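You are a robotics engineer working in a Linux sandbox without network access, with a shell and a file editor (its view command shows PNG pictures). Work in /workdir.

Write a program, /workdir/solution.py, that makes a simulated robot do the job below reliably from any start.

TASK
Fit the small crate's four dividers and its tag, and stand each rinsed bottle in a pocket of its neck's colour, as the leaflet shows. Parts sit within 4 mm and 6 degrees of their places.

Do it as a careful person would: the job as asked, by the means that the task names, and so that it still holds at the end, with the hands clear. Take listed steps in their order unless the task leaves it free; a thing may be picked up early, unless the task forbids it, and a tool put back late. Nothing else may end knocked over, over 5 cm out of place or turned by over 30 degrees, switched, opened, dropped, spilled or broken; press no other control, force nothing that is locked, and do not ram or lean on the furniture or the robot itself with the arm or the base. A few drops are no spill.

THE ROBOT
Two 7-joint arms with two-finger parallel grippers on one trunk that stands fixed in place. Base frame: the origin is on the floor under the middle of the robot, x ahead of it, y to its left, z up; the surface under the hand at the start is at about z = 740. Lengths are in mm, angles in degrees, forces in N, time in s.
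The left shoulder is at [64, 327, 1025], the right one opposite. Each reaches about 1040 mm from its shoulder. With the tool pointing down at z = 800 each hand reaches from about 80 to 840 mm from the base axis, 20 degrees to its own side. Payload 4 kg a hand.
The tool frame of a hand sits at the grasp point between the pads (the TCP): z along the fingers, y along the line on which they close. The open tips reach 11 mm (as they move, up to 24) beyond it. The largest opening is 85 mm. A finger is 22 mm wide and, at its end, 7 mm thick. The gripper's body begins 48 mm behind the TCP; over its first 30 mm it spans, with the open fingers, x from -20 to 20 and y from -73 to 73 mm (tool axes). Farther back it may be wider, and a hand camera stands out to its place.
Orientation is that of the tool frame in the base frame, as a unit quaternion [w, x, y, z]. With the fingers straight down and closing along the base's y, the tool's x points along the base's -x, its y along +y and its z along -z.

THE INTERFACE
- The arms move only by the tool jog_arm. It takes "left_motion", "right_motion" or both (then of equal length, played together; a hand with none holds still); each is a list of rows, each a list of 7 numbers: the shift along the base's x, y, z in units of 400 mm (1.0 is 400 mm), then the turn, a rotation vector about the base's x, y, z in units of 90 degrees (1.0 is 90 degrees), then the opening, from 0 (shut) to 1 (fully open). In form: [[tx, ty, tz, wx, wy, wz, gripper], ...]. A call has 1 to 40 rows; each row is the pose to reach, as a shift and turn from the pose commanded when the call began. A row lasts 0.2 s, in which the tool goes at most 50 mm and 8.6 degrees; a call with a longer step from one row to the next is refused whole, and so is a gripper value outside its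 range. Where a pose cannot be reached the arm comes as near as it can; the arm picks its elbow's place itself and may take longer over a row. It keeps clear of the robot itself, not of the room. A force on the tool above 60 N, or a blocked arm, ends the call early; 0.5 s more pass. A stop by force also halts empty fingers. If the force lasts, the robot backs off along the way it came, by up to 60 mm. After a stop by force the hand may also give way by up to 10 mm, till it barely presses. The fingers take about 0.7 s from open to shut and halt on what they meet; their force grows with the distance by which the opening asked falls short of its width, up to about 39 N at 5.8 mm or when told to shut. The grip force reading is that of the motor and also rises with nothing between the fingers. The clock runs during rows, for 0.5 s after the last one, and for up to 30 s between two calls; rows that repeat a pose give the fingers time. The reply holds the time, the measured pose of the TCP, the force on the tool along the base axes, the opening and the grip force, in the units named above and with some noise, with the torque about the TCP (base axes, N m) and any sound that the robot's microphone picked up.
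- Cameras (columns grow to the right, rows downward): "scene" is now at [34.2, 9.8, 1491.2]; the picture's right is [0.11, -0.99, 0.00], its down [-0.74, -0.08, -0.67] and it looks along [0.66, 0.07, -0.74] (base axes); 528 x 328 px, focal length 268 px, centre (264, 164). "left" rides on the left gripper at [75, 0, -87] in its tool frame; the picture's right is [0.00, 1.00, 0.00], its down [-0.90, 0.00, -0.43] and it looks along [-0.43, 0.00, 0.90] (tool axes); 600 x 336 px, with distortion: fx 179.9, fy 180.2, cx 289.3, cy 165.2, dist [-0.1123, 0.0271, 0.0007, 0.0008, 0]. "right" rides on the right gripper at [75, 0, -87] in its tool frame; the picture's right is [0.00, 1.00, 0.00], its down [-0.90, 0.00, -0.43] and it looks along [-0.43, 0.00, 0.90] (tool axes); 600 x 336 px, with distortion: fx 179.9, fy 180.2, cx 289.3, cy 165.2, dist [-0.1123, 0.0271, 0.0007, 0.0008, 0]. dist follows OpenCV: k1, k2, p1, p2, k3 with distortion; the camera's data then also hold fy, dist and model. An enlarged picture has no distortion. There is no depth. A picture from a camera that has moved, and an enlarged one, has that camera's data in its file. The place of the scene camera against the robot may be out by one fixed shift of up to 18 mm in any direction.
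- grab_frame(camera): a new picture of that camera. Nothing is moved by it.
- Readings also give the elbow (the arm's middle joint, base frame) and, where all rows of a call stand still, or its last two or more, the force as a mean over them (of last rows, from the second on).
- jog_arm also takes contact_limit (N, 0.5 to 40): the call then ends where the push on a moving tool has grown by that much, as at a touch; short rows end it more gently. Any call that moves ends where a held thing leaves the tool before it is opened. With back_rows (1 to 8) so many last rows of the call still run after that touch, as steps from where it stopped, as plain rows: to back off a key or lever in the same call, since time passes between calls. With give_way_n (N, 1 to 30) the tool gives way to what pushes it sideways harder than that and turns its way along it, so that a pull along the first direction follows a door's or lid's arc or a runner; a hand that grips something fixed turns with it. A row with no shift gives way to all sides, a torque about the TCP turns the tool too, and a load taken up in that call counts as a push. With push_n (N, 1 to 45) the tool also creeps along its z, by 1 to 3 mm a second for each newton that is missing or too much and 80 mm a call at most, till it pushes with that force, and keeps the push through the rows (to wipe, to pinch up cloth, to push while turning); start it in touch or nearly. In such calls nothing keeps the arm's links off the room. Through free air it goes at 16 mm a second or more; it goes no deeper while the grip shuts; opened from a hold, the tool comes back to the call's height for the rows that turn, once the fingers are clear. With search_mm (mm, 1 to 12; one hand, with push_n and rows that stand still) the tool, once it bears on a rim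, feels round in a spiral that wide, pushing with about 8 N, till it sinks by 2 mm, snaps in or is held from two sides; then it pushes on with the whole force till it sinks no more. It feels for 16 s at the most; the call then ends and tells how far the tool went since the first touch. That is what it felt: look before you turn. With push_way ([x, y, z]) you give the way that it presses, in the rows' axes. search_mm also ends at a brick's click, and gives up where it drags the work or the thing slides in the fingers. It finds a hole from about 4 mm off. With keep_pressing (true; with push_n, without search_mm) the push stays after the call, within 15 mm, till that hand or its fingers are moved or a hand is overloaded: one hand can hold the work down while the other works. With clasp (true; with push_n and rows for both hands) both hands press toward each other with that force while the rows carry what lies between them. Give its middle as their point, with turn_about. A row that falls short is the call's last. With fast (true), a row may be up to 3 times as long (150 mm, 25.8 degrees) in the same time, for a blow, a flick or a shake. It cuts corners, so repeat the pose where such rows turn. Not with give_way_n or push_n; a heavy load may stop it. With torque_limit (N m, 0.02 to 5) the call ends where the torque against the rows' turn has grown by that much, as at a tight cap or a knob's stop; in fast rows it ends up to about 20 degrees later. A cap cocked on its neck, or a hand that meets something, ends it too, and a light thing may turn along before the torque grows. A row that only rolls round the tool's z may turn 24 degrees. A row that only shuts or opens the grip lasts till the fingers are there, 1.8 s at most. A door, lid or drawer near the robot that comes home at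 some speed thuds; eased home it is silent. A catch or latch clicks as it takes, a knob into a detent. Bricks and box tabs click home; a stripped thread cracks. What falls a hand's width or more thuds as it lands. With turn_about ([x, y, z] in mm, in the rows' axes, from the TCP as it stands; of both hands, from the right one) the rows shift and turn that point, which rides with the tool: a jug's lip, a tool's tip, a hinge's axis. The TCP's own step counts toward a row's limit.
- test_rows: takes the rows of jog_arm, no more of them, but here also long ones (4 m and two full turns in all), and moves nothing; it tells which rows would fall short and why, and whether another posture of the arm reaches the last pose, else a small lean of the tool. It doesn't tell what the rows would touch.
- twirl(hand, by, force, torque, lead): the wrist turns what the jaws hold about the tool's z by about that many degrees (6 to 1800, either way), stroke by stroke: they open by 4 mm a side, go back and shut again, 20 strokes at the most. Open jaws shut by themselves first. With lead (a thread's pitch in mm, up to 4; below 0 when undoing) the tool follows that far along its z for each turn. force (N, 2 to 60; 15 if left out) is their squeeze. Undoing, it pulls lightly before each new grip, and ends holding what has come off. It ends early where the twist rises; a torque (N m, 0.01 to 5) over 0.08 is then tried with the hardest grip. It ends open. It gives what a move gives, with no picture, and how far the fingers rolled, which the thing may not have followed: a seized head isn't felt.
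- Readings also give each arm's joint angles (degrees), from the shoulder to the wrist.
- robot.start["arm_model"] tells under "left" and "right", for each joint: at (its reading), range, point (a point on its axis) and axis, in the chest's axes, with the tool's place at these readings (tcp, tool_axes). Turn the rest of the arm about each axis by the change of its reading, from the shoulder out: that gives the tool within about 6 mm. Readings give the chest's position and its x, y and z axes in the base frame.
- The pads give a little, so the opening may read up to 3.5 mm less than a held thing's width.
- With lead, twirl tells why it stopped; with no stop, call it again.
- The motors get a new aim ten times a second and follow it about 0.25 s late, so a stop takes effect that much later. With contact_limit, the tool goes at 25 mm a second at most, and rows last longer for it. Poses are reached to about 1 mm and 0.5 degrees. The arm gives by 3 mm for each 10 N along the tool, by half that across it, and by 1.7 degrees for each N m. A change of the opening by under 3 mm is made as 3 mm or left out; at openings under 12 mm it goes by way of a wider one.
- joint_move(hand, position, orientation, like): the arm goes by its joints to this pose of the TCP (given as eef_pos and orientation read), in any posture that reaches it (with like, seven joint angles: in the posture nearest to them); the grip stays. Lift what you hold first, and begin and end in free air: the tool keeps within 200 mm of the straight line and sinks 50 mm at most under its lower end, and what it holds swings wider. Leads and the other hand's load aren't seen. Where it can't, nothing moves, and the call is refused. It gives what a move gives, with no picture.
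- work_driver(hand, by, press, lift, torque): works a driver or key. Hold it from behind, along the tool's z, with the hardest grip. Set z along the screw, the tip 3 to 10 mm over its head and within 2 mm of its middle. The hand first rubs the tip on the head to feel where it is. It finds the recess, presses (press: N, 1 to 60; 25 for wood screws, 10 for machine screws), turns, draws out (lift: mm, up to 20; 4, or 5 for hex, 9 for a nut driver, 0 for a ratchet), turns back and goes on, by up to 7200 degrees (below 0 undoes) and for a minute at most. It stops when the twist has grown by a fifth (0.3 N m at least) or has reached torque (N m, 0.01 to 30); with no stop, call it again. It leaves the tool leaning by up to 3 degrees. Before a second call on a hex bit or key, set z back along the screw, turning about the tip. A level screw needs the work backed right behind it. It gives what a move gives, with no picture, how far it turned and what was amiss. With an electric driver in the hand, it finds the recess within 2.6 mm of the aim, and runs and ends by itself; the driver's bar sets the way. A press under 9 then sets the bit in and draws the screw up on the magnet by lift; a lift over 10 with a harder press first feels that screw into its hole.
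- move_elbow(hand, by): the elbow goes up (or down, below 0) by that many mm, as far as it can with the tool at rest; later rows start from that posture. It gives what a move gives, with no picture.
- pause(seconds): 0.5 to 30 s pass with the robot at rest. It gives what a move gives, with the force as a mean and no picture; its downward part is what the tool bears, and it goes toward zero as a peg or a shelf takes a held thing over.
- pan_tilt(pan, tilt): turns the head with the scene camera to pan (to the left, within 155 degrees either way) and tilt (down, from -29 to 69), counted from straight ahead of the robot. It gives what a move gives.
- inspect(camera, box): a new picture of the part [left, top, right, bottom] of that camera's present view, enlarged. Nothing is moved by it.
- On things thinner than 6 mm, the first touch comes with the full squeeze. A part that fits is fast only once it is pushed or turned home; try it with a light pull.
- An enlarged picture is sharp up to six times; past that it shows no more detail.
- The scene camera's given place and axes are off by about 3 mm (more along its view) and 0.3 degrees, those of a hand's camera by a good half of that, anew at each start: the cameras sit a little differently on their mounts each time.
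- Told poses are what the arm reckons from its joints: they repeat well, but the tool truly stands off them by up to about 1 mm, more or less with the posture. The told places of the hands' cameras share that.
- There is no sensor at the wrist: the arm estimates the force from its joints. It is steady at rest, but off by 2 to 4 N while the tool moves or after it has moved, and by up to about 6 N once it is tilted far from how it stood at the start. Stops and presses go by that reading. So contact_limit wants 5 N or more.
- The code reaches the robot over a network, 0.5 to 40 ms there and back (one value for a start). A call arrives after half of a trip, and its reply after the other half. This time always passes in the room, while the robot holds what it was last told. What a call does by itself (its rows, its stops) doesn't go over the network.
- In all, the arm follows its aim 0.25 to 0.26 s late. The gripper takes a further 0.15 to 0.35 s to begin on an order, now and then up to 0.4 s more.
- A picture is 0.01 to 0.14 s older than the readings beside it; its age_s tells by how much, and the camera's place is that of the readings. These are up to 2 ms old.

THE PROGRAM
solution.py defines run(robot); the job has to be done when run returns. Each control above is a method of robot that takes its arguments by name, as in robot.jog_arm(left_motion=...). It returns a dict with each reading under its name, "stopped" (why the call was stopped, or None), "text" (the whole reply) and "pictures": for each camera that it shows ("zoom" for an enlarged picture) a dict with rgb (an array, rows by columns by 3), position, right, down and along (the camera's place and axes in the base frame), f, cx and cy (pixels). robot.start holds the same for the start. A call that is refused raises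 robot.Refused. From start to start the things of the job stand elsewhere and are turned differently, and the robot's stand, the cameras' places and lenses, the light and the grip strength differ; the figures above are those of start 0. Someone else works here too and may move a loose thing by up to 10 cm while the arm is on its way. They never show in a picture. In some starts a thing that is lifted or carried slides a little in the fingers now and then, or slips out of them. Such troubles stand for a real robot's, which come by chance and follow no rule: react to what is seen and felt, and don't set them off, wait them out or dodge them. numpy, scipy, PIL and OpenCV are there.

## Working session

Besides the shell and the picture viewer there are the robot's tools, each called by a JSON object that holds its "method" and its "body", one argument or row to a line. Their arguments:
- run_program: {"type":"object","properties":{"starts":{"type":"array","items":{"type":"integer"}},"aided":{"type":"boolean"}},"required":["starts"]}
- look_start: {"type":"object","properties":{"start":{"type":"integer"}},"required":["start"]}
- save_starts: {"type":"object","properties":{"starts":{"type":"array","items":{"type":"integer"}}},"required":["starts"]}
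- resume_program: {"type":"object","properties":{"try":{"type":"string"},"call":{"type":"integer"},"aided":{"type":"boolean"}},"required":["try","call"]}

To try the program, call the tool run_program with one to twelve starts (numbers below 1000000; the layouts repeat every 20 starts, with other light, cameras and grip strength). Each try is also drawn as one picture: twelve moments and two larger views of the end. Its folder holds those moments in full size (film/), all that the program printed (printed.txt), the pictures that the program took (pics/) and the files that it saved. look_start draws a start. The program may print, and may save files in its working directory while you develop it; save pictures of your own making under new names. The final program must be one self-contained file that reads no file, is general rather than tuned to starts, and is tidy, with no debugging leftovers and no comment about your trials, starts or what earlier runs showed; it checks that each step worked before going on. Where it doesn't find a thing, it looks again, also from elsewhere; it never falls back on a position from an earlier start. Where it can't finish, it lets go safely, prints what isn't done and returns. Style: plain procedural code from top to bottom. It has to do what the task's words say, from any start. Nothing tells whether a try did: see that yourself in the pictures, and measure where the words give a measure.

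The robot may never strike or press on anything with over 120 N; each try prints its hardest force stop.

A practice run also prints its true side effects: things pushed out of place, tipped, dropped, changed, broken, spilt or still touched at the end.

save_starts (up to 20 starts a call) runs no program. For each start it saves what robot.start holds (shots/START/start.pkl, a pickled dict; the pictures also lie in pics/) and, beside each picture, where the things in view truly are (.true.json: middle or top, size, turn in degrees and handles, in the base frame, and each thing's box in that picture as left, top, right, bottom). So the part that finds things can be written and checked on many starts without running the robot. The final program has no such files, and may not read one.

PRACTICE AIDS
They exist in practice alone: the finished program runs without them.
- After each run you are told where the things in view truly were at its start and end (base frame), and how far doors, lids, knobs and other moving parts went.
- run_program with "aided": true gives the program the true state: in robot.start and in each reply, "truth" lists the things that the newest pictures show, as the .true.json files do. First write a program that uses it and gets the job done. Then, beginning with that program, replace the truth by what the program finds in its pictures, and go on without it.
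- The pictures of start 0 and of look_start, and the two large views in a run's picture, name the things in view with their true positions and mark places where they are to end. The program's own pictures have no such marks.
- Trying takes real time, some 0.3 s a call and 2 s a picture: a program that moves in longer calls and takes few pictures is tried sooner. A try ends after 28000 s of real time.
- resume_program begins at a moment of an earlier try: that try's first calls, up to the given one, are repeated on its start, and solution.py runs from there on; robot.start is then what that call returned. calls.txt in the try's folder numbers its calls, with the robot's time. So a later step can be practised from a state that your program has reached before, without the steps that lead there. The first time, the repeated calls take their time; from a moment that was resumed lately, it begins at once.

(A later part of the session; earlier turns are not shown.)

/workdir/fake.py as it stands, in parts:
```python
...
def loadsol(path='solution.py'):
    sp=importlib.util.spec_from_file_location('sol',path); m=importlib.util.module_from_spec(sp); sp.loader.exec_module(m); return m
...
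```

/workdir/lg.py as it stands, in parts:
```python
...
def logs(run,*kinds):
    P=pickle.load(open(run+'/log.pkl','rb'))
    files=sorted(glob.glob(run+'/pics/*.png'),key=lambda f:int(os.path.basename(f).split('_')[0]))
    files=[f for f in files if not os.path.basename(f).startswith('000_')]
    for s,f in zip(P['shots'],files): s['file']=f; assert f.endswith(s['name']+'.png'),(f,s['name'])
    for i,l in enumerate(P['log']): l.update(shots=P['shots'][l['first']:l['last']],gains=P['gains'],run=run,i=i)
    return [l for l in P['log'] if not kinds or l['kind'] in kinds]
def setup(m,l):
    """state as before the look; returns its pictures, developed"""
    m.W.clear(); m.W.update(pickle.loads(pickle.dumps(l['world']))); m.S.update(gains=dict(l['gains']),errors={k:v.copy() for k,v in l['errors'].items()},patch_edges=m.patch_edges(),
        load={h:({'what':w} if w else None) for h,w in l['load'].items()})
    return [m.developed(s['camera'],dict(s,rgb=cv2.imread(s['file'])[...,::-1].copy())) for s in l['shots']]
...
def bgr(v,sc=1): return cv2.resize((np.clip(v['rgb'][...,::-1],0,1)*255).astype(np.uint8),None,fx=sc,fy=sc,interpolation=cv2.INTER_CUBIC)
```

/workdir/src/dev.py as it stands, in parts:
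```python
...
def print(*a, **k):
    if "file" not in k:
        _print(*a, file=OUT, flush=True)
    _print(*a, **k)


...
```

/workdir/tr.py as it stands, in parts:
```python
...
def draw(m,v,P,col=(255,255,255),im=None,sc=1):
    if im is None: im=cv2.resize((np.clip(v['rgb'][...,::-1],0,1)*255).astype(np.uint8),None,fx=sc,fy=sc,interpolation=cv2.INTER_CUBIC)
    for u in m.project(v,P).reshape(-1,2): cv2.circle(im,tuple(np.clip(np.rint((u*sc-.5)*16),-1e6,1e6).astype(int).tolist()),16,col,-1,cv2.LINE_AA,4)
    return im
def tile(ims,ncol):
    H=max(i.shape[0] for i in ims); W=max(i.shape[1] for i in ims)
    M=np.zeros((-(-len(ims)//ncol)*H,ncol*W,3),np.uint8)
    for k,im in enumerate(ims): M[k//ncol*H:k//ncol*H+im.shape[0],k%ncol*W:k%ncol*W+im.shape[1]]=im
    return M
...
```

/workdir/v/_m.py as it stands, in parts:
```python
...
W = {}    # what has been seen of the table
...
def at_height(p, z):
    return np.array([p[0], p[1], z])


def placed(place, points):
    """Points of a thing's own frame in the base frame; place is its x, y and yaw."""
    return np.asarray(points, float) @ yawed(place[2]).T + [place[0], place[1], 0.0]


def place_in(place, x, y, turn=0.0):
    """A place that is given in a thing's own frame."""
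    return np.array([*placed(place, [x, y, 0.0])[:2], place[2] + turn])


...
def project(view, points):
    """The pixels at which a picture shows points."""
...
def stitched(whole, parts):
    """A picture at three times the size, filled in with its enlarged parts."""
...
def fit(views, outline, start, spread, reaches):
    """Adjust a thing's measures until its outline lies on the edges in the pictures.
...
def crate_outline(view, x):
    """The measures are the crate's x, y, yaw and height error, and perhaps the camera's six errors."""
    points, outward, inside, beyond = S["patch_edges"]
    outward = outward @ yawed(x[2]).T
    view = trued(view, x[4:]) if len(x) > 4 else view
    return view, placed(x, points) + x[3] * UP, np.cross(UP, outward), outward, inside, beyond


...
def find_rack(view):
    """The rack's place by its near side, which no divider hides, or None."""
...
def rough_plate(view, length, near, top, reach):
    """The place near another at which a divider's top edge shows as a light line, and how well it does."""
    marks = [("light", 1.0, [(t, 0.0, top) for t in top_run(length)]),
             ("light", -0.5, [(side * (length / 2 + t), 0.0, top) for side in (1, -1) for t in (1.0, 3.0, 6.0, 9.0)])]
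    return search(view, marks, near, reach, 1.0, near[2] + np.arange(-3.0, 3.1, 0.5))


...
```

View /workdir/v/a.png

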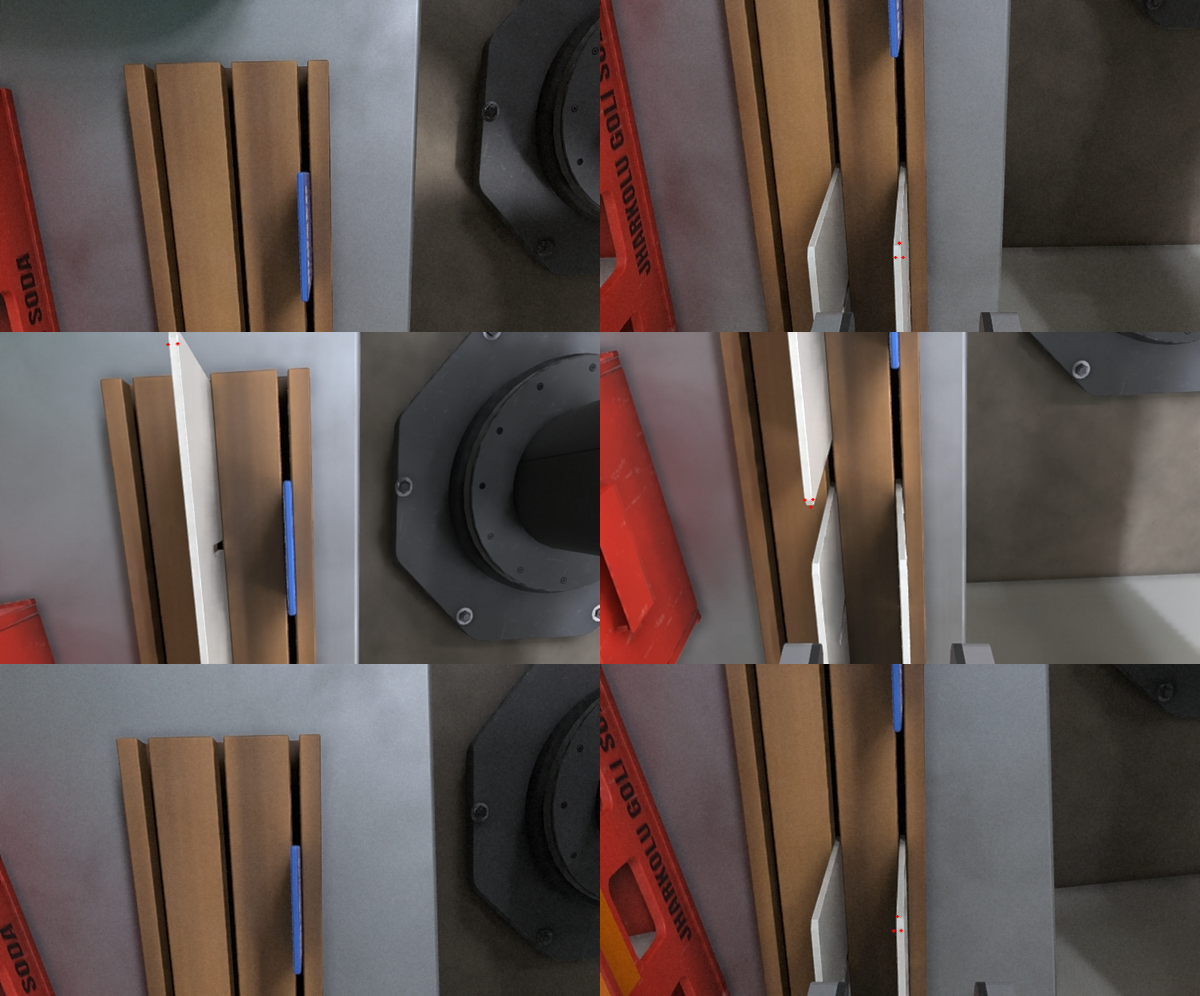

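```bash
cd /workdir && export OMP_NUM_THREADS=1 && cat > t2.py <<'E'
from lg import *
m=loadsol(); ims=[]
def crop(v,c,im,w=200,h=130):
    u=m.project(v,c); return cv2.resize(cv2.getRectSubPix(im,(2*w,2*h),(float(u[0]),float(u[1]))),None,fx=1.5,fy=1.5,interpolation=cv2.INTER_CUBIC)
for r in ('runs/014_start129',):
    l=logs(r,'survey')[2]; V=setup(m,l); p=m.stitched(V[0],V[1:10]); rack=m.find_rack(p); im=bgr(p)
    for L,x,y in m.RACK_PLACES:
        pl,s=m.rough_plate(p,L,m.place_in(rack,x,y),858,10); print(x,y,s)
        if s>.45: draw(m,p,m.placed(pl,[(t,0,858) for t in(-L/2,L/2)]),(0,0,255),im)
    ims.append(crop(p,m.at_height(rack,800),im))
l=logs('runs/013_start125','survey')[2]; V=setup(m,l); print(len(V))
for k in (0,10,20):
    p=m.stitched(V[k],V[k+1:k+10]); ims.append(crop(p,np.array([350,125,800.]),bgr(p)))
cv2.imwrite('v/a.png',tile(ims,2))
E
python3 t2.py; grep -c . runs/013_start125/log.txt; grep -B3 -A1 "^Setback" runs/014_start12[67]/log.txt | cut -c1-200; grep -h SURVEY runs/014_start12[67]/log.txt | cut -c1-330
```

```text
0.0 34.0 0.0
-80.0 0.0 0.98625517
80.0 0.0 0.022907313
-80.0 -34.0 0.9163704
80.0 -34.0 0.03200371
30
625
runs/014_start126/log.txt-  #183 t=240.7 jog l p=[779.1, 279.3, 954.7] F=[0.6, 0.8, 1.0] M=[-0.07, 0.15, -0.08] o=55.9 q=[15, 43, 22, 68, -22, 46, 14] lim 
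runs/014_start126/log.txt-  #184 t=242.8 jog l p=[778.8, 279.2, 955.1] F=[1.0, 1.4, 0.6] M=[-0.15, 0.15, -0.11] o=37.7 q=[15, 43, 22, 68, -23, 46, 14]  
runs/014_start126/log.txt-  #185 t=244.1 jog l p=[778.9, 280.1, 1075.1] F=[0.7, -1.2, -0.4] M=[0.23, -0.05, 0.05] o=26.9 q=[14, 40, 24, 52, -19, 64, 10]  stopped in row 5 (left hand): the held thing l
runs/014_start126/log.txt:Setback with green bottle 1: stopped in row 5 (left hand): the held thing left the tool; the commanded pose is now the measured one
runs/014_start126/log.txt-  #186 t=245.8 jog l p=[778.8, 280.2, 1075.2] F=[-0.4, -0.8, 0.1] M=[0.08, -0.1, 0.03] o=55.9 q=[14, 40, 24, 52, -19, 64, 10]  
--
runs/014_start127/log.txt-  #250 t=341.1 jog l p=[273.4, 287.0, 955.0] F=[0.0, 0.9, 1.5] M=[-0.17, 0.05, 0.0] o=56.7 q=[10, -6, -1, 130, 0, 55, 1] lim 
runs/014_start127/log.txt-  #251 t=342.4 jog l p=[273.3, 287.1, 955.1] F=[-0.5, 0.9, 1.5] M=[-0.21, -0.04, 0.0] o=35.9 q=[10, -6, -1, 130, 0, 55, 1]  
runs/014_start127/log.txt-  #252 t=343.7 jog l p=[273.5, 287.3, 1073.0] F=[2.6, 0.7, -1.9] M=[-0.06, 0.25, 0.05] o=0.0 q=[10, -13, -1, 112, 0, 80, 1]  stopped in row 5 (left hand): the held thing left
runs/014_start127/log.txt:Setback with orange bottle 1: stopped in row 5 (left hand): the held thing left the tool; the commanded pose is now the measured one
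runs/014_start127/log.txt-  #253 t=345.4 jog l p=[273.6, 287.2, 1073.3] F=[1.6, 1.4, -1.6] M=[-0.23, 0.2, 0.0] o=56.4 q=[10, -13, -1, 112, 0, 80, 1]  
SURVEY crate [546.8  69.3 -86.9] [-6.8  0.4  0.1] plates 4 tag [351.5   6.  -91.5] scene [ 0.   8.6 10.3] bottles 8 grS[1.6 8.1 0. ] orS[0.2 6.1 0. ] piS[-0.5  6.3  0. ] puS[0.4 6.7 0. ] grL[ 0.7  8.2 -1.5] orL[ 0.5  9.6 -1.2] piL[ 2.6  7.6 -1. ] puL[ 2.4  8.5 -1. ]
SURVEY crate [547.1  62.4 -87.1] [ 0.1  0.3 -0.1] plates 4 tag [352.5  -1.  -91.5] scene [ 6.8  8.6 12.5] bottles 8 grS[0.8 0.4 0. ] orS[ 0.5 -1.9  0. ] piS[-0.1 -1.3  0. ] puS[ 0.4 -1.   0. ] orL[ 1.2  4.1 -1. ] grL[ 1.5  2.2 -1.4] piL[ 2.8  1.4 -1. ] puL[ 3.1  2.4 -1.5]
SURVEY crate [546.5  62.8 -86.9] [-0.4 -0.2  0.1] plates 0 tag [350.   0. -90.] scene [ 6.7  9.  12.1] bottles 8 grS[1.1 0.3 0. ] orS[ 0.1 -1.7  0. ] piS[-0.7 -1.4  0. ] puS[-0.1 -0.9  0. ] grL[ 0.8  2.3 -1.3] orL[ 0.5  4.2 -0.8] puL[ 2.1  2.8 -1. ] piL[ 2.3  1.5 -1.1]
SURVEY crate [489.   61.8 -87.1] [ 9.7 -0.3 -0.1] plates 4 tag [266.5 -23.5 -91. ] scene [ 0.   9.9 11.8] bottles 8 piS[ -1.6 -10.8   0. ] orS[ -0.8 -10.7   0. ] grS[ -0.6 -10.5   0. ] puS[ -0.2 -12.2   0. ] grL[-0.3 -9.4 -1.5] orL[ 0.8 -9.4 -1.5] puL[ 2.3 -9.  -0.9] piL[  4.1 -11.8  -0.9]
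SURVEY crate [489.6  71.2 -86.9] [0.3 0.8 0.1] plates 4 tag [267.5 -13.5 -91. ] scene [-9.4  9.2 13.7] bottles 8 piS[-1.1 -1.8  0. ] orS[ 0.2 -1.7  0. ] grS[ 0.2 -1.6  0. ] puS[ 0.8 -3.5  0. ] orL[ 1.6  0.9 -1.3] grL[ 0.4  0.9 -1.2] puL[ 2.9  1.2 -0.8] piL[ 4.  -1.5 -0.9]
SURVEY crate [492.2  70.4 -86.5] [1.2 1.4 0.5] plates 0 tag [267.5 -14.5 -91. ] scene [-8.9  9.  13.9] bottles 8 piS[-0.9 -2.4  0. ] orS[ 0.7 -3.   0. ] puS[ 1. -4.  0.] orL[ 2.   0.1 -1.7] puL[ 3.2  1.  -0.7] piL[ 4.4 -1.9 -0.8]
```

View /workdir/v/a.png

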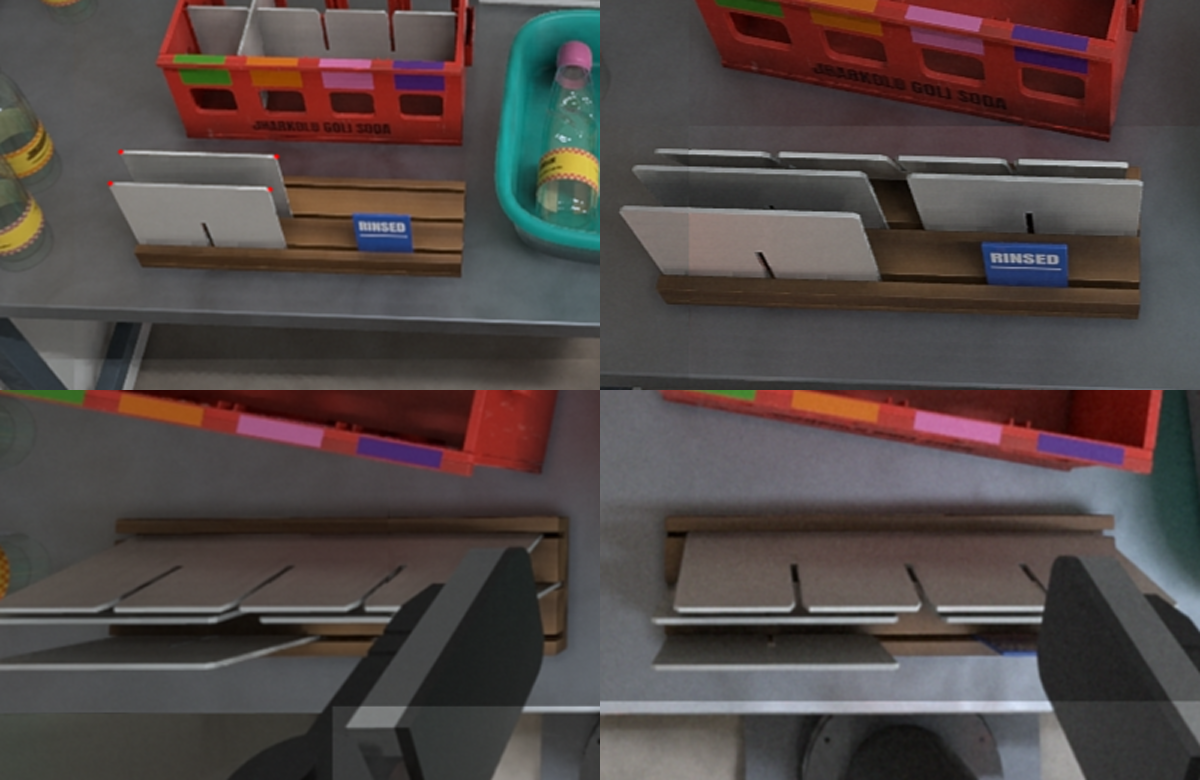

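```bash
cd /workdir && export OMP_NUM_THREADS=1 && grep -h -E "^(SURVEY|CHOOSE right 9|Setback)" runs/014_start129/log.txt | cut -c1-150 | head -12; grep -h -E "^(SURVEY|CALIB|Setback|CHOOSE right 9)" runs/014_start123/log.txt | cut -c1-170 | head -8;  grep -h -B5 -A3 -E "^(Setback)" runs/014_start133/log.txt | cut -c1-170; for r in runs/014*; do grep -c "CHOOSE right 9 " $r/log.txt; done | xargs
cat > t3.py <<'E'
from lg import *
m=loadsol(); ims=[]
l=logs('runs/014_start123','calibrate')[0]; V=setup(m,l); v=V[-1]
print(m.W['crate'],m.fit([v],m.crate_outline,[*m.W['crate'],0],[4,4,2,.7],(5,3,2,1.5)))
ims.append(draw(m,v,m.crate_outline(v,np.array([*m.W['crate'],0]))[1]))
for l in logs('runs/014_start133','see_crate'):
    if len(l['shots'])>2 and not l['load']['left']:
        V=setup(m,l)
        for v in V[1::2]:
            print(m.fit([v],m.crate_outline,[*m.W['crate'],0],[4,4,2,.7],(5,3,2,1.5))); ims.append(draw(m,v,m.crate_outline(v,np.array([*m.W['crate'],0]))[1]))
cv2.imwrite('v/a.png',tile(ims[:4],2))
E
python3 t3.py
```

```text
CHOOSE right 9 -> 0 cost 1.8 prior 0.0 [  1.6 -15.4 -23.6  97.    7.   70.1 -26.8]
SURVEY crate [675.9 176.7 -90.1] [-1.2 -3.1 -0.1] plates 4 tag [464.5  97.5 -90. ] scene [0.  5.5 6.6] bottles 8 orS[6.1 2.  0. ] grS[5.3 1.2 0. ] puS
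CHOOSE right 9 -> 0 cost 1.9 prior 0.0 [  5.3 -15.1 -21.4  97.1   8.3  70.3 -28.3]
SURVEY crate [678.4 175.  -90.1] [ 0.5 -0.6 -0.1] plates 5 tag [459.5  95.5 -90. ] scene [1.3 9.3 4.4] bottles 8 orS[ 1.  -0.2  0. ] puS[1.2 0.7 0. ] 
Setback with short divider 2: the divider is not where it was
CHOOSE right 9 -> 0 cost 1.9 prior 0.0 [  5.6 -15.1 -21.2  97.1   8.4  70.3 -28.4]
SURVEY crate [680. 176. -90.] [-0.5  1.   0. ] plates 3 tag [460.   95.  -92.5] scene [0.9 8.  5.2] bottles 8 orS[3.  0.7 0. ] grS[2.  0.1 0. ] puS[3.
Setback with short divider 2: the divider is not where it was
CHOOSE right 9 -> 0 cost 1.9 prior 0.0 [  6.  -15.  -20.9  97.1   8.6  70.3 -28.6]
SURVEY crate [680. 176. -90.] [-0.5  1.   0. ] plates 3 tag [460.   95.  -92.5] scene [0.9 8.  5.2] bottles 8 orS[3.  0.7 0. ] puS[2.9 1.4 0. ] grS[2.
Setback with short divider 2: the divider is not where it was
CHOOSE right 9 -> 0 cost 1.9 prior 0.0 [  6.4 -15.  -20.7  97.1   8.7  70.3 -28.7]
CHOOSE right 9 -> 0 cost 1.8 prior 0.0 [  2.4 -15.4 -23.2  97.    7.2  70.1 -27.1]
SURVEY crate [775.9 259.3 -86.6] [ 0.1 -1.9  0.4] plates 4 tag [527.5  76.5 -71.5] scene [0.  3.6 4.3] bottles 8 grS[-6.2 -3.9  0. ] orS[-4.7 -4.7  0. ] puS[-4.9 -5.5  0.
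CALIB right [0. 0. 0. 0. 0. 0.] crate [ 0.1 -1.9  0.4] scene [0.  3.6 4.3] 0.98
Setback with the right camera: the crate has been moved
CHOOSE right 9 -> 0 cost 1.9 prior 0.0 [  6.1 -15.  -20.9  97.1   8.6  70.3 -28.6]
SURVEY crate [775.9 259.3 -86.6] [ 0.1 -1.9  0.4] plates 4 tag [527.5  76.  -71. ] scene [0.  3.6 4.3] bottles 8 grS[-5.9 -3.7  0. ] orS[-4.7 -4.6  0. ] puS[-4.8 -5.5  0.
CALIB right [0. 0. 0. 0. 0. 0.] crate [ 0.1 -1.9  0.4] scene [0.  3.6 4.3] 0.97
Setback with the right camera: the crate has been moved
  #466 t=678.2 jog l p=[731.7, 252.3, 961.3] F=[0.1, 0.5, 1.3] M=[0.0, 0.15, 0.14] o=55.9 q=[42, 47, 40, 74, 8, 46, -66]  
  #467 t=679.7 jog l p=[731.8, 252.0, 1032.4] F=[-0.1, 0.0, -0.7] M=[0.27, -0.06, 0.11] o=55.9 q=[41, 43, 40, 67, 9, 55, -62]  
  #468 t=681.0 jog l p=[679.4, 203.6, 1030.9] F=[0.1, -0.4, -0.8] M=[0.2, -0.04, 0.15] o=55.9 q=[52, 40, 43, 74, 12, 56, -70]  
INSIDE purple-necked bottle [733.0, 251.0, 860.0] -108.0 0  call 470
CRATE left None [ 0.1 -0.9  0.1] 0.20 0.20 0.56 0.56 SCENE
Setback with purple bottle 1: the crate is not where it was
  #475 t=684.4 jog l p=[678.9, 203.5, 1039.3] F=[-0.1, -0.5, -0.9] M=[0.24, -0.13, 0.08] o=55.9 q=[52, 39, 43, 73, 12, 57, -69]  
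  #476 t=688.5 joi l p=[419.3, 329.4, 1301.0] F=[-1.0, 0.8, -0.6] M=[-0.06, -0.2, -0.01] o=55.9 q=[3, -8, 2, 72, 1, 90, -1]  
CHOOSE right 9 -> 0 cost 1.8 prior 0.0 [  2.3 -15.4 -23.2  97.    7.2  70.1 -27.1]
0 11 0 0 0 0 6 6 6 0 1 0
[775.88 259.28 -86.57] (array([771.62, 254.11, -86.39,  -0.18]), array([0.64, 0.25, 0.08, 0.53]), np.float64(0.9765625))
(array([675.89, 158.6 ,  78.08,   0.2 ]), array([0.39, 0.25, 0.18, 0.59]), np.float64(0.1953125))
(array([674.44, 158.74,  77.74,  -0.41]), array([0.61, 0.28, 0.12, 0.62]), np.float64(0.5625))
```

View /workdir/v/a.png

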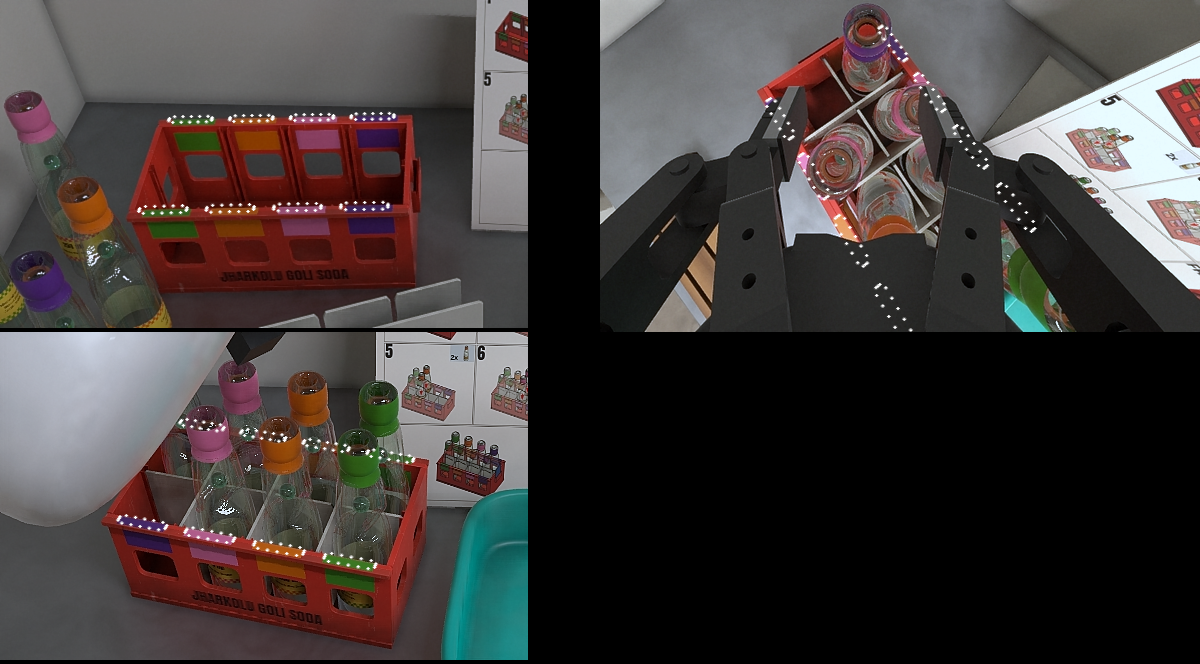

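```bash
cd /workdir && export OMP_NUM_THREADS=1 && ls runs/014_start127 runs/014_start127/film; tail -3 runs/014_start127/calls.txt | cut -c1-200; cat > t4.py <<'E'
from lg import *
m=loadsol(); ims=[]
l=logs('runs/014_start129','survey')[1]; V=setup(m,l); rack=m.W['boxes']['rack'][0]
for k in range(0,len(V),10):
    p=m.stitched(V[k],V[k+1:k+10]); im=bgr(p)
    for L,x,y in m.RACK_PLACES:
        pl,s=m.rough_plate(p,L,m.place_in(rack,x,y),858,10); print(k,x,y,round(float(s),2))
        if s>.45: draw(m,p,m.placed(pl,[(t,0,858) for t in(-L/2,L/2)]),(0,0,255),im)
    if k: cv2.imwrite('v/a.png',cv2.resize(im,None,fx=.6,fy=.6,interpolation=cv2.INTER_AREA))
E
python3 t4.py
```

```text
runs/014_start127:
calls.txt
film
film.png
log.pkl
log.txt
pics
printed.txt
solution.py

runs/014_start127/film:
00_0s.png
01_41s.png
02_56s.png
03_94s.png
04_133s.png
05_195s.png
06_245s.png
07_338s.png
08_458s.png
09_601s.png
10_673s.png
11_763s.png
545 755.9 s jog_arm
546 757.4 s jog_arm
547 763.4 s joint_move
0 0.0 34.0 0.98
0 -80.0 0.0 0.99
0 80.0 0.0 0.93
0 -80.0 -34.0 0.93
0 80.0 -34.0 0.02
10 0.0 34.0 0.95
10 -80.0 0.0 0.95
10 80.0 0.0 0.88
10 -80.0 -34.0 0.76
10 80.0 -34.0 0.15
```

View /workdir/v/a.png

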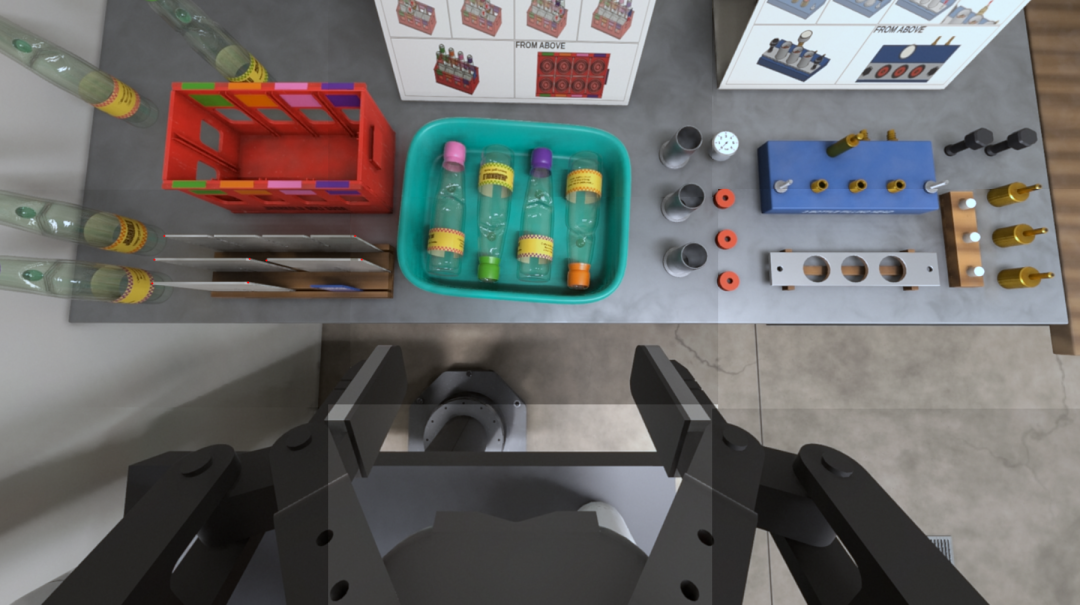

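```bash
cd /workdir && ls && wc -l src/*.py && cat build.sh && cat src/d_5looks.py
```

```text
__pycache__
build.sh
dv.py
ed.py
fake.py
fk.sh
kin0.py
lay.py
lg.py
lib0.py
mont.py
pics
pics.py
rs.sh
runs
shots
solution.py
src
src_bak5
st.py
st1.py
start0
t1.py
t2.py
t3.py
t4.py
t_b.py
t_bc.py
t_cal.py
t_end.py
t_hs.py
t_p.py
t_pan.py
t_pc.py
t_prof.py
t_sc.py
t_v.py
t_x.py
tr.py
v
  235 src/a_base.py
  262 src/b_plan.py
  111 src/c_see.py
  123 src/d_1core.py
   50 src/d_2things.py
   72 src/d_3bottles.py
   73 src/d_4parts.py
  178 src/d_5looks.py
  131 src/dev.py
  594 src/e_steps.py
   26 src/probe1.py
   24 src/probe2.py
   46 src/truth.py
 1925 total
#!/bin/sh
# build.sh [dev file] -> solution.py
cd /workdir; cat src/a_base.py src/b_plan.py src/c_see.py $(ls src/d_*.py 2>/dev/null) src/e_steps.py $1 > solution.py; python3 -m py_compile solution.py
# ---------------------------------------------------------------------------- looking over the table

def panorama(camera):
    whole = picture(camera)
    tile = np.array(whole["rgb"].shape[1::-1]) / 3.0
    return stitched(whole, [enlarged_box(camera, [*corner * tile, *corner * tile + tile]) for corner in np.ndindex(3, 3)])


def look_from_above(hand, y):
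    routes = [[(np.array([x, y, 1200.0]), pointing(yaw, 30.0))] for x in (380.0, 440.0, 500.0) for yaw in (0.0, -20.0, 20.0)]
    begin_route(hand, "a view of the table", routes, np.arange(len(routes)), FULL_OPENING)
    view = panorama(hand)
    go_home(hand)
    return view


def true_scene_camera(view, start, crate=None):
    """Shift the scene camera until it shows the crate's rim at its height, and at that place if one is given."""
    x, _, agreeing = fit([view], crate_outline, [*start, 0.0], [200.0, 200.0, 3.0, 15.0], (5.0, 3.0, 2.0, 1.5))
    shift = at_height(np.zeros(2) if crate is None else crate[:2] - x[:2], -x[3]) * (agreeing > 0.4)
    S["errors"]["scene"][:3] += np.array([view["right"], view["down"], view["along"]]) @ shift
    view["position"] = view["position"] + shift
    return np.linalg.norm(shift)


def in_sight(view, point):
    """Whether neither the crate nor a standing bottle is between the camera and a point."""
    ray = point + np.linspace(0.0, 0.6, 80)[:, None] * (view["position"] - point)
    gaps = [bottle_distance(ray, bottle) for bottle in W["bottles"] if is_upright(bottle)]
    return np.min(gaps + [box_distance(ray, *W["boxes"]["crate"])]) > 0.0


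def note_bottles(views):
    """Find the bottles that are not yet in their pockets: first those that stand, then those that lie."""
    W["bottles"] = [bottle for bottle in W["bottles"] if "side" in bottle]
    level = [yawed(angle)[:, 0] for angle in range(0, 360, 4)]
    for axes, height, loose, enough in (([UP], COLLAR_MIDDLE, 0.7, 0.57), (level, BOTTLE_RADIUS + 2.0, 1.5, 0.25)):
        sightings = [(agreeing, bottle, view) for view, colour in itertools.product(views, COLOURS) for bottle, agreeing
                     in seek_bottles(view, colour, at_height(MIDDLE, TABLE + height), 600.0, axes, loose) if agreeing > enough]
        for _, bottle, view in sorted(sightings, key=lambda one: -one[0]):
            inside = bottle["foot"] + np.outer([50.0, 120.0, COLLAR_MIDDLE], bottle["axis"])
            if (sum(one["colour"] == bottle["colour"] for one in W["bottles"]) < 2
                    and all(bottle_distance(inside, one).min() > 10.0 for one in W["bottles"])
                    and (is_upright(bottle) or in_sight(view, inside[-1]))):
                if is_upright(bottle):
                    bottle["foot"][2] = FLOOR if box_distance(inside[0], *W["boxes"]["crate"]) < 0.0 else TABLE
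                W["bottles"].append(bottle)


def note_parts(views, rack):
    """Find the dividers and the tag that still stand in the rack."""
    W["plates"] = []
    for length, x, y in RACK_PLACES:
        place, match = max((rough_plate(view, length, place_in(rack, x, y), RACK_FLOOR + DIVIDER_HEIGHT, 10.0)
                            for view in views), key=lambda one: one[1])
        if match > 0.45:
            W["plates"].append({"length": length, "place": place})
    place, match = max((rough_tag(view, rack, RACK_FLOOR + TAG_HEIGHT, 160.0) for view in views), key=lambda one: one[1])
    W["tag"] = place if match > 0.55 else None
    set_rack(rack)


def take_stock(views):
    """Note what the pictures show; return whether all the things of the job are accounted for."""
    def first_found(find):
        return next((place for place in map(find, views) if place is not None), None)

    last_seen = [W["crate"]] if "crate" in W else []
    crate = first_found(lambda view: find_crate(view, last_seen + [rough_crate(view, MIDDLE, 450.0, 180.0)]))
    rack, tub = first_found(find_rack), first_found(find_tub)
    if crate is not None and not (last_seen and crate_shift(crate) < 4.0):
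        set_crate(crate)
    if tub is not None:
        set_tub(tub)
    if rack is not None or "rack" in W["boxes"]:
        note_parts(views, W["boxes"]["rack"][0] if rack is None else rack)
    if "crate" in W:
        note_bottles(views)
    parts = len(W["plates"]) + (W["tag"] is not None) + len(W["let_in"])
    return crate is not None and "tub" in W["boxes"] and parts >= 5 and len(W["bottles"]) == 8


def survey(thorough):
    """Look over the table; while something is missing, or to be thorough, from above with the hands too."""
    call("pan_tilt", pan=2.0, tilt=50.0)
    views = [panorama("scene")]
    if not S["errors"]["scene"].any():
        true_scene_camera(views[0], rough_crate(views[0], MIDDLE, 450.0, 180.0))
    complete = take_stock(views)
    for hand, y in (("right", -200.0), ("left", 220.0)):
        if thorough or not complete:
            views.append(look_from_above(hand, y))
            complete = take_stock(views)
    for name in ("crate", "rack", "tub"):
        if name not in W["boxes"]:
            raise Setback(f"the {name} is not to be seen")
    note_ground()
    W["stale"] = False


# ---------------------------------------------------------------------------- looking closely

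def crate_pictures(camera):
    whole = picture(camera)
    return whole, enlarged(whole, placed(W["crate"], RIM_CORNERS))


def true_hand_camera(hand, looks):
    """Find the errors of the hand's camera, and the crate's place, that suit all the looks."""
    start = rough_crate(looks[0][0], W["crate"], 40.0, 6.0)
    x, _, agreeing = fit([close for _, close in looks], crate_outline, [*start] + [0.0] * 7,
                         [30.0, 30.0, 3.0, 0.7, 2.0, 2.0, 3.0, 0.3, 0.3, 0.3], (6.0, 3.0, 2.0, 1.5, 1.5))
    if agreeing < 0.5:
        raise Setback("the looks at the crate do not agree")
    S["errors"][hand] = S["errors"][hand] + x[4:]
    set_crate(x[:3])


def see_crate(hand):
    """Measure the crate's place with the hand's camera; where that is blocked, check it with the scene camera."""
    whole, close = crate_pictures(hand)
    place = find_crate(close, [W["crate"], rough_crate(whole, W["crate"], 30.0, 6.0)])
    if place is None:
        whole, view = crate_pictures("scene")
        place = find_crate(view, [W["crate"], rough_crate(whole, W["crate"], 120.0, 30.0)])
        if place is None and S["load"][hand] is None:
            raise Setback("the crate is not where it was")
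        if place is None or crate_shift(place) < 5.0:
            return close
    moved = crate_shift(place) > 30.0
    set_crate(place)
    if moved:
        raise Setback("the crate has been moved")
    return close


def see_plate(hand, plate):
    whole, length, top = picture(hand), plate["length"], RACK_FLOOR + DIVIDER_HEIGHT
    place = rough_plate(whole, length, plate["place"], top, 14.0)[0]
    halves = [enlarged(whole, placed(place, [(end * x, y, top) for x in (0.0, length / 2 + 15.0) for y in (-20.0, 20.0)]))
              for end in (1, -1)]
    place, doubt, agreeing = fit(halves, lambda view, x: plate_outline(view, x, length, top, (1, -1)), place,
                                 [4.0, 4.0, 2.0], (5.0, 3.0, 2.0))
    if agreeing < 0.25 or max(doubt[:2]) > 1.0:
        raise Setback("the divider is not where it was")
    plate["place"] = place


def divider_shows(view, length, place):
    """Whether the picture shows a divider's top edge where it is when the divider sits in that place."""
    seen, _, agreeing = fit([view], lambda view, x: plate_outline(view, x, length, FLOOR + DIVIDER_HEIGHT, ()), place,
                            [2.0, 2.0, 1.0], (3.0, 2.0, 1.2))
    return agreeing > 0.3 and abs(seen - place).max() < 3.0


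def see_bottle(hand, bottle):
    foot, axis = bottle["foot"], bottle["axis"]
    if is_upright(bottle):
        lowest, axes, loose = 189.0, [axis], 5.0 if foot[2] > FLOOR + 20.0 else 0.7
    else:
        lowest, axes, loose = 30.0, [yawed(turn) @ axis for turn in range(-9, 10, 2)], 1.5
    view = enlarged(picture(hand), [around(foot + height * axis, 40.0) for height in (lowest, BOTTLE_HEIGHT)])
    found = seek_bottles(view, bottle["colour"], foot + COLLAR_MIDDLE * axis, 24.0, axes, loose)
    if not found or found[0][1] < 0.4:
        raise Setback(f"the {bottle['colour']} bottle is not where it was")
    bottle.update(found[0][0])


def see_tag(hand):
    top = RACK_FLOOR + TAG_HEIGHT
    view = enlarged(picture(hand), around(at_height(W["tag"], top - 23.0), 50.0))
    place, _, agreeing = fit([view], lambda view, x: tag_outline(view, x, top), rough_tag(view, W["tag"], top, 20.0)[0],
                             [4.0, 4.0, 4.0], (4.0, 2.0, 1.2, 1.2))
    if agreeing < 0.45:
        raise Setback("the tag is not where it was")
    W["tag"] = place
```

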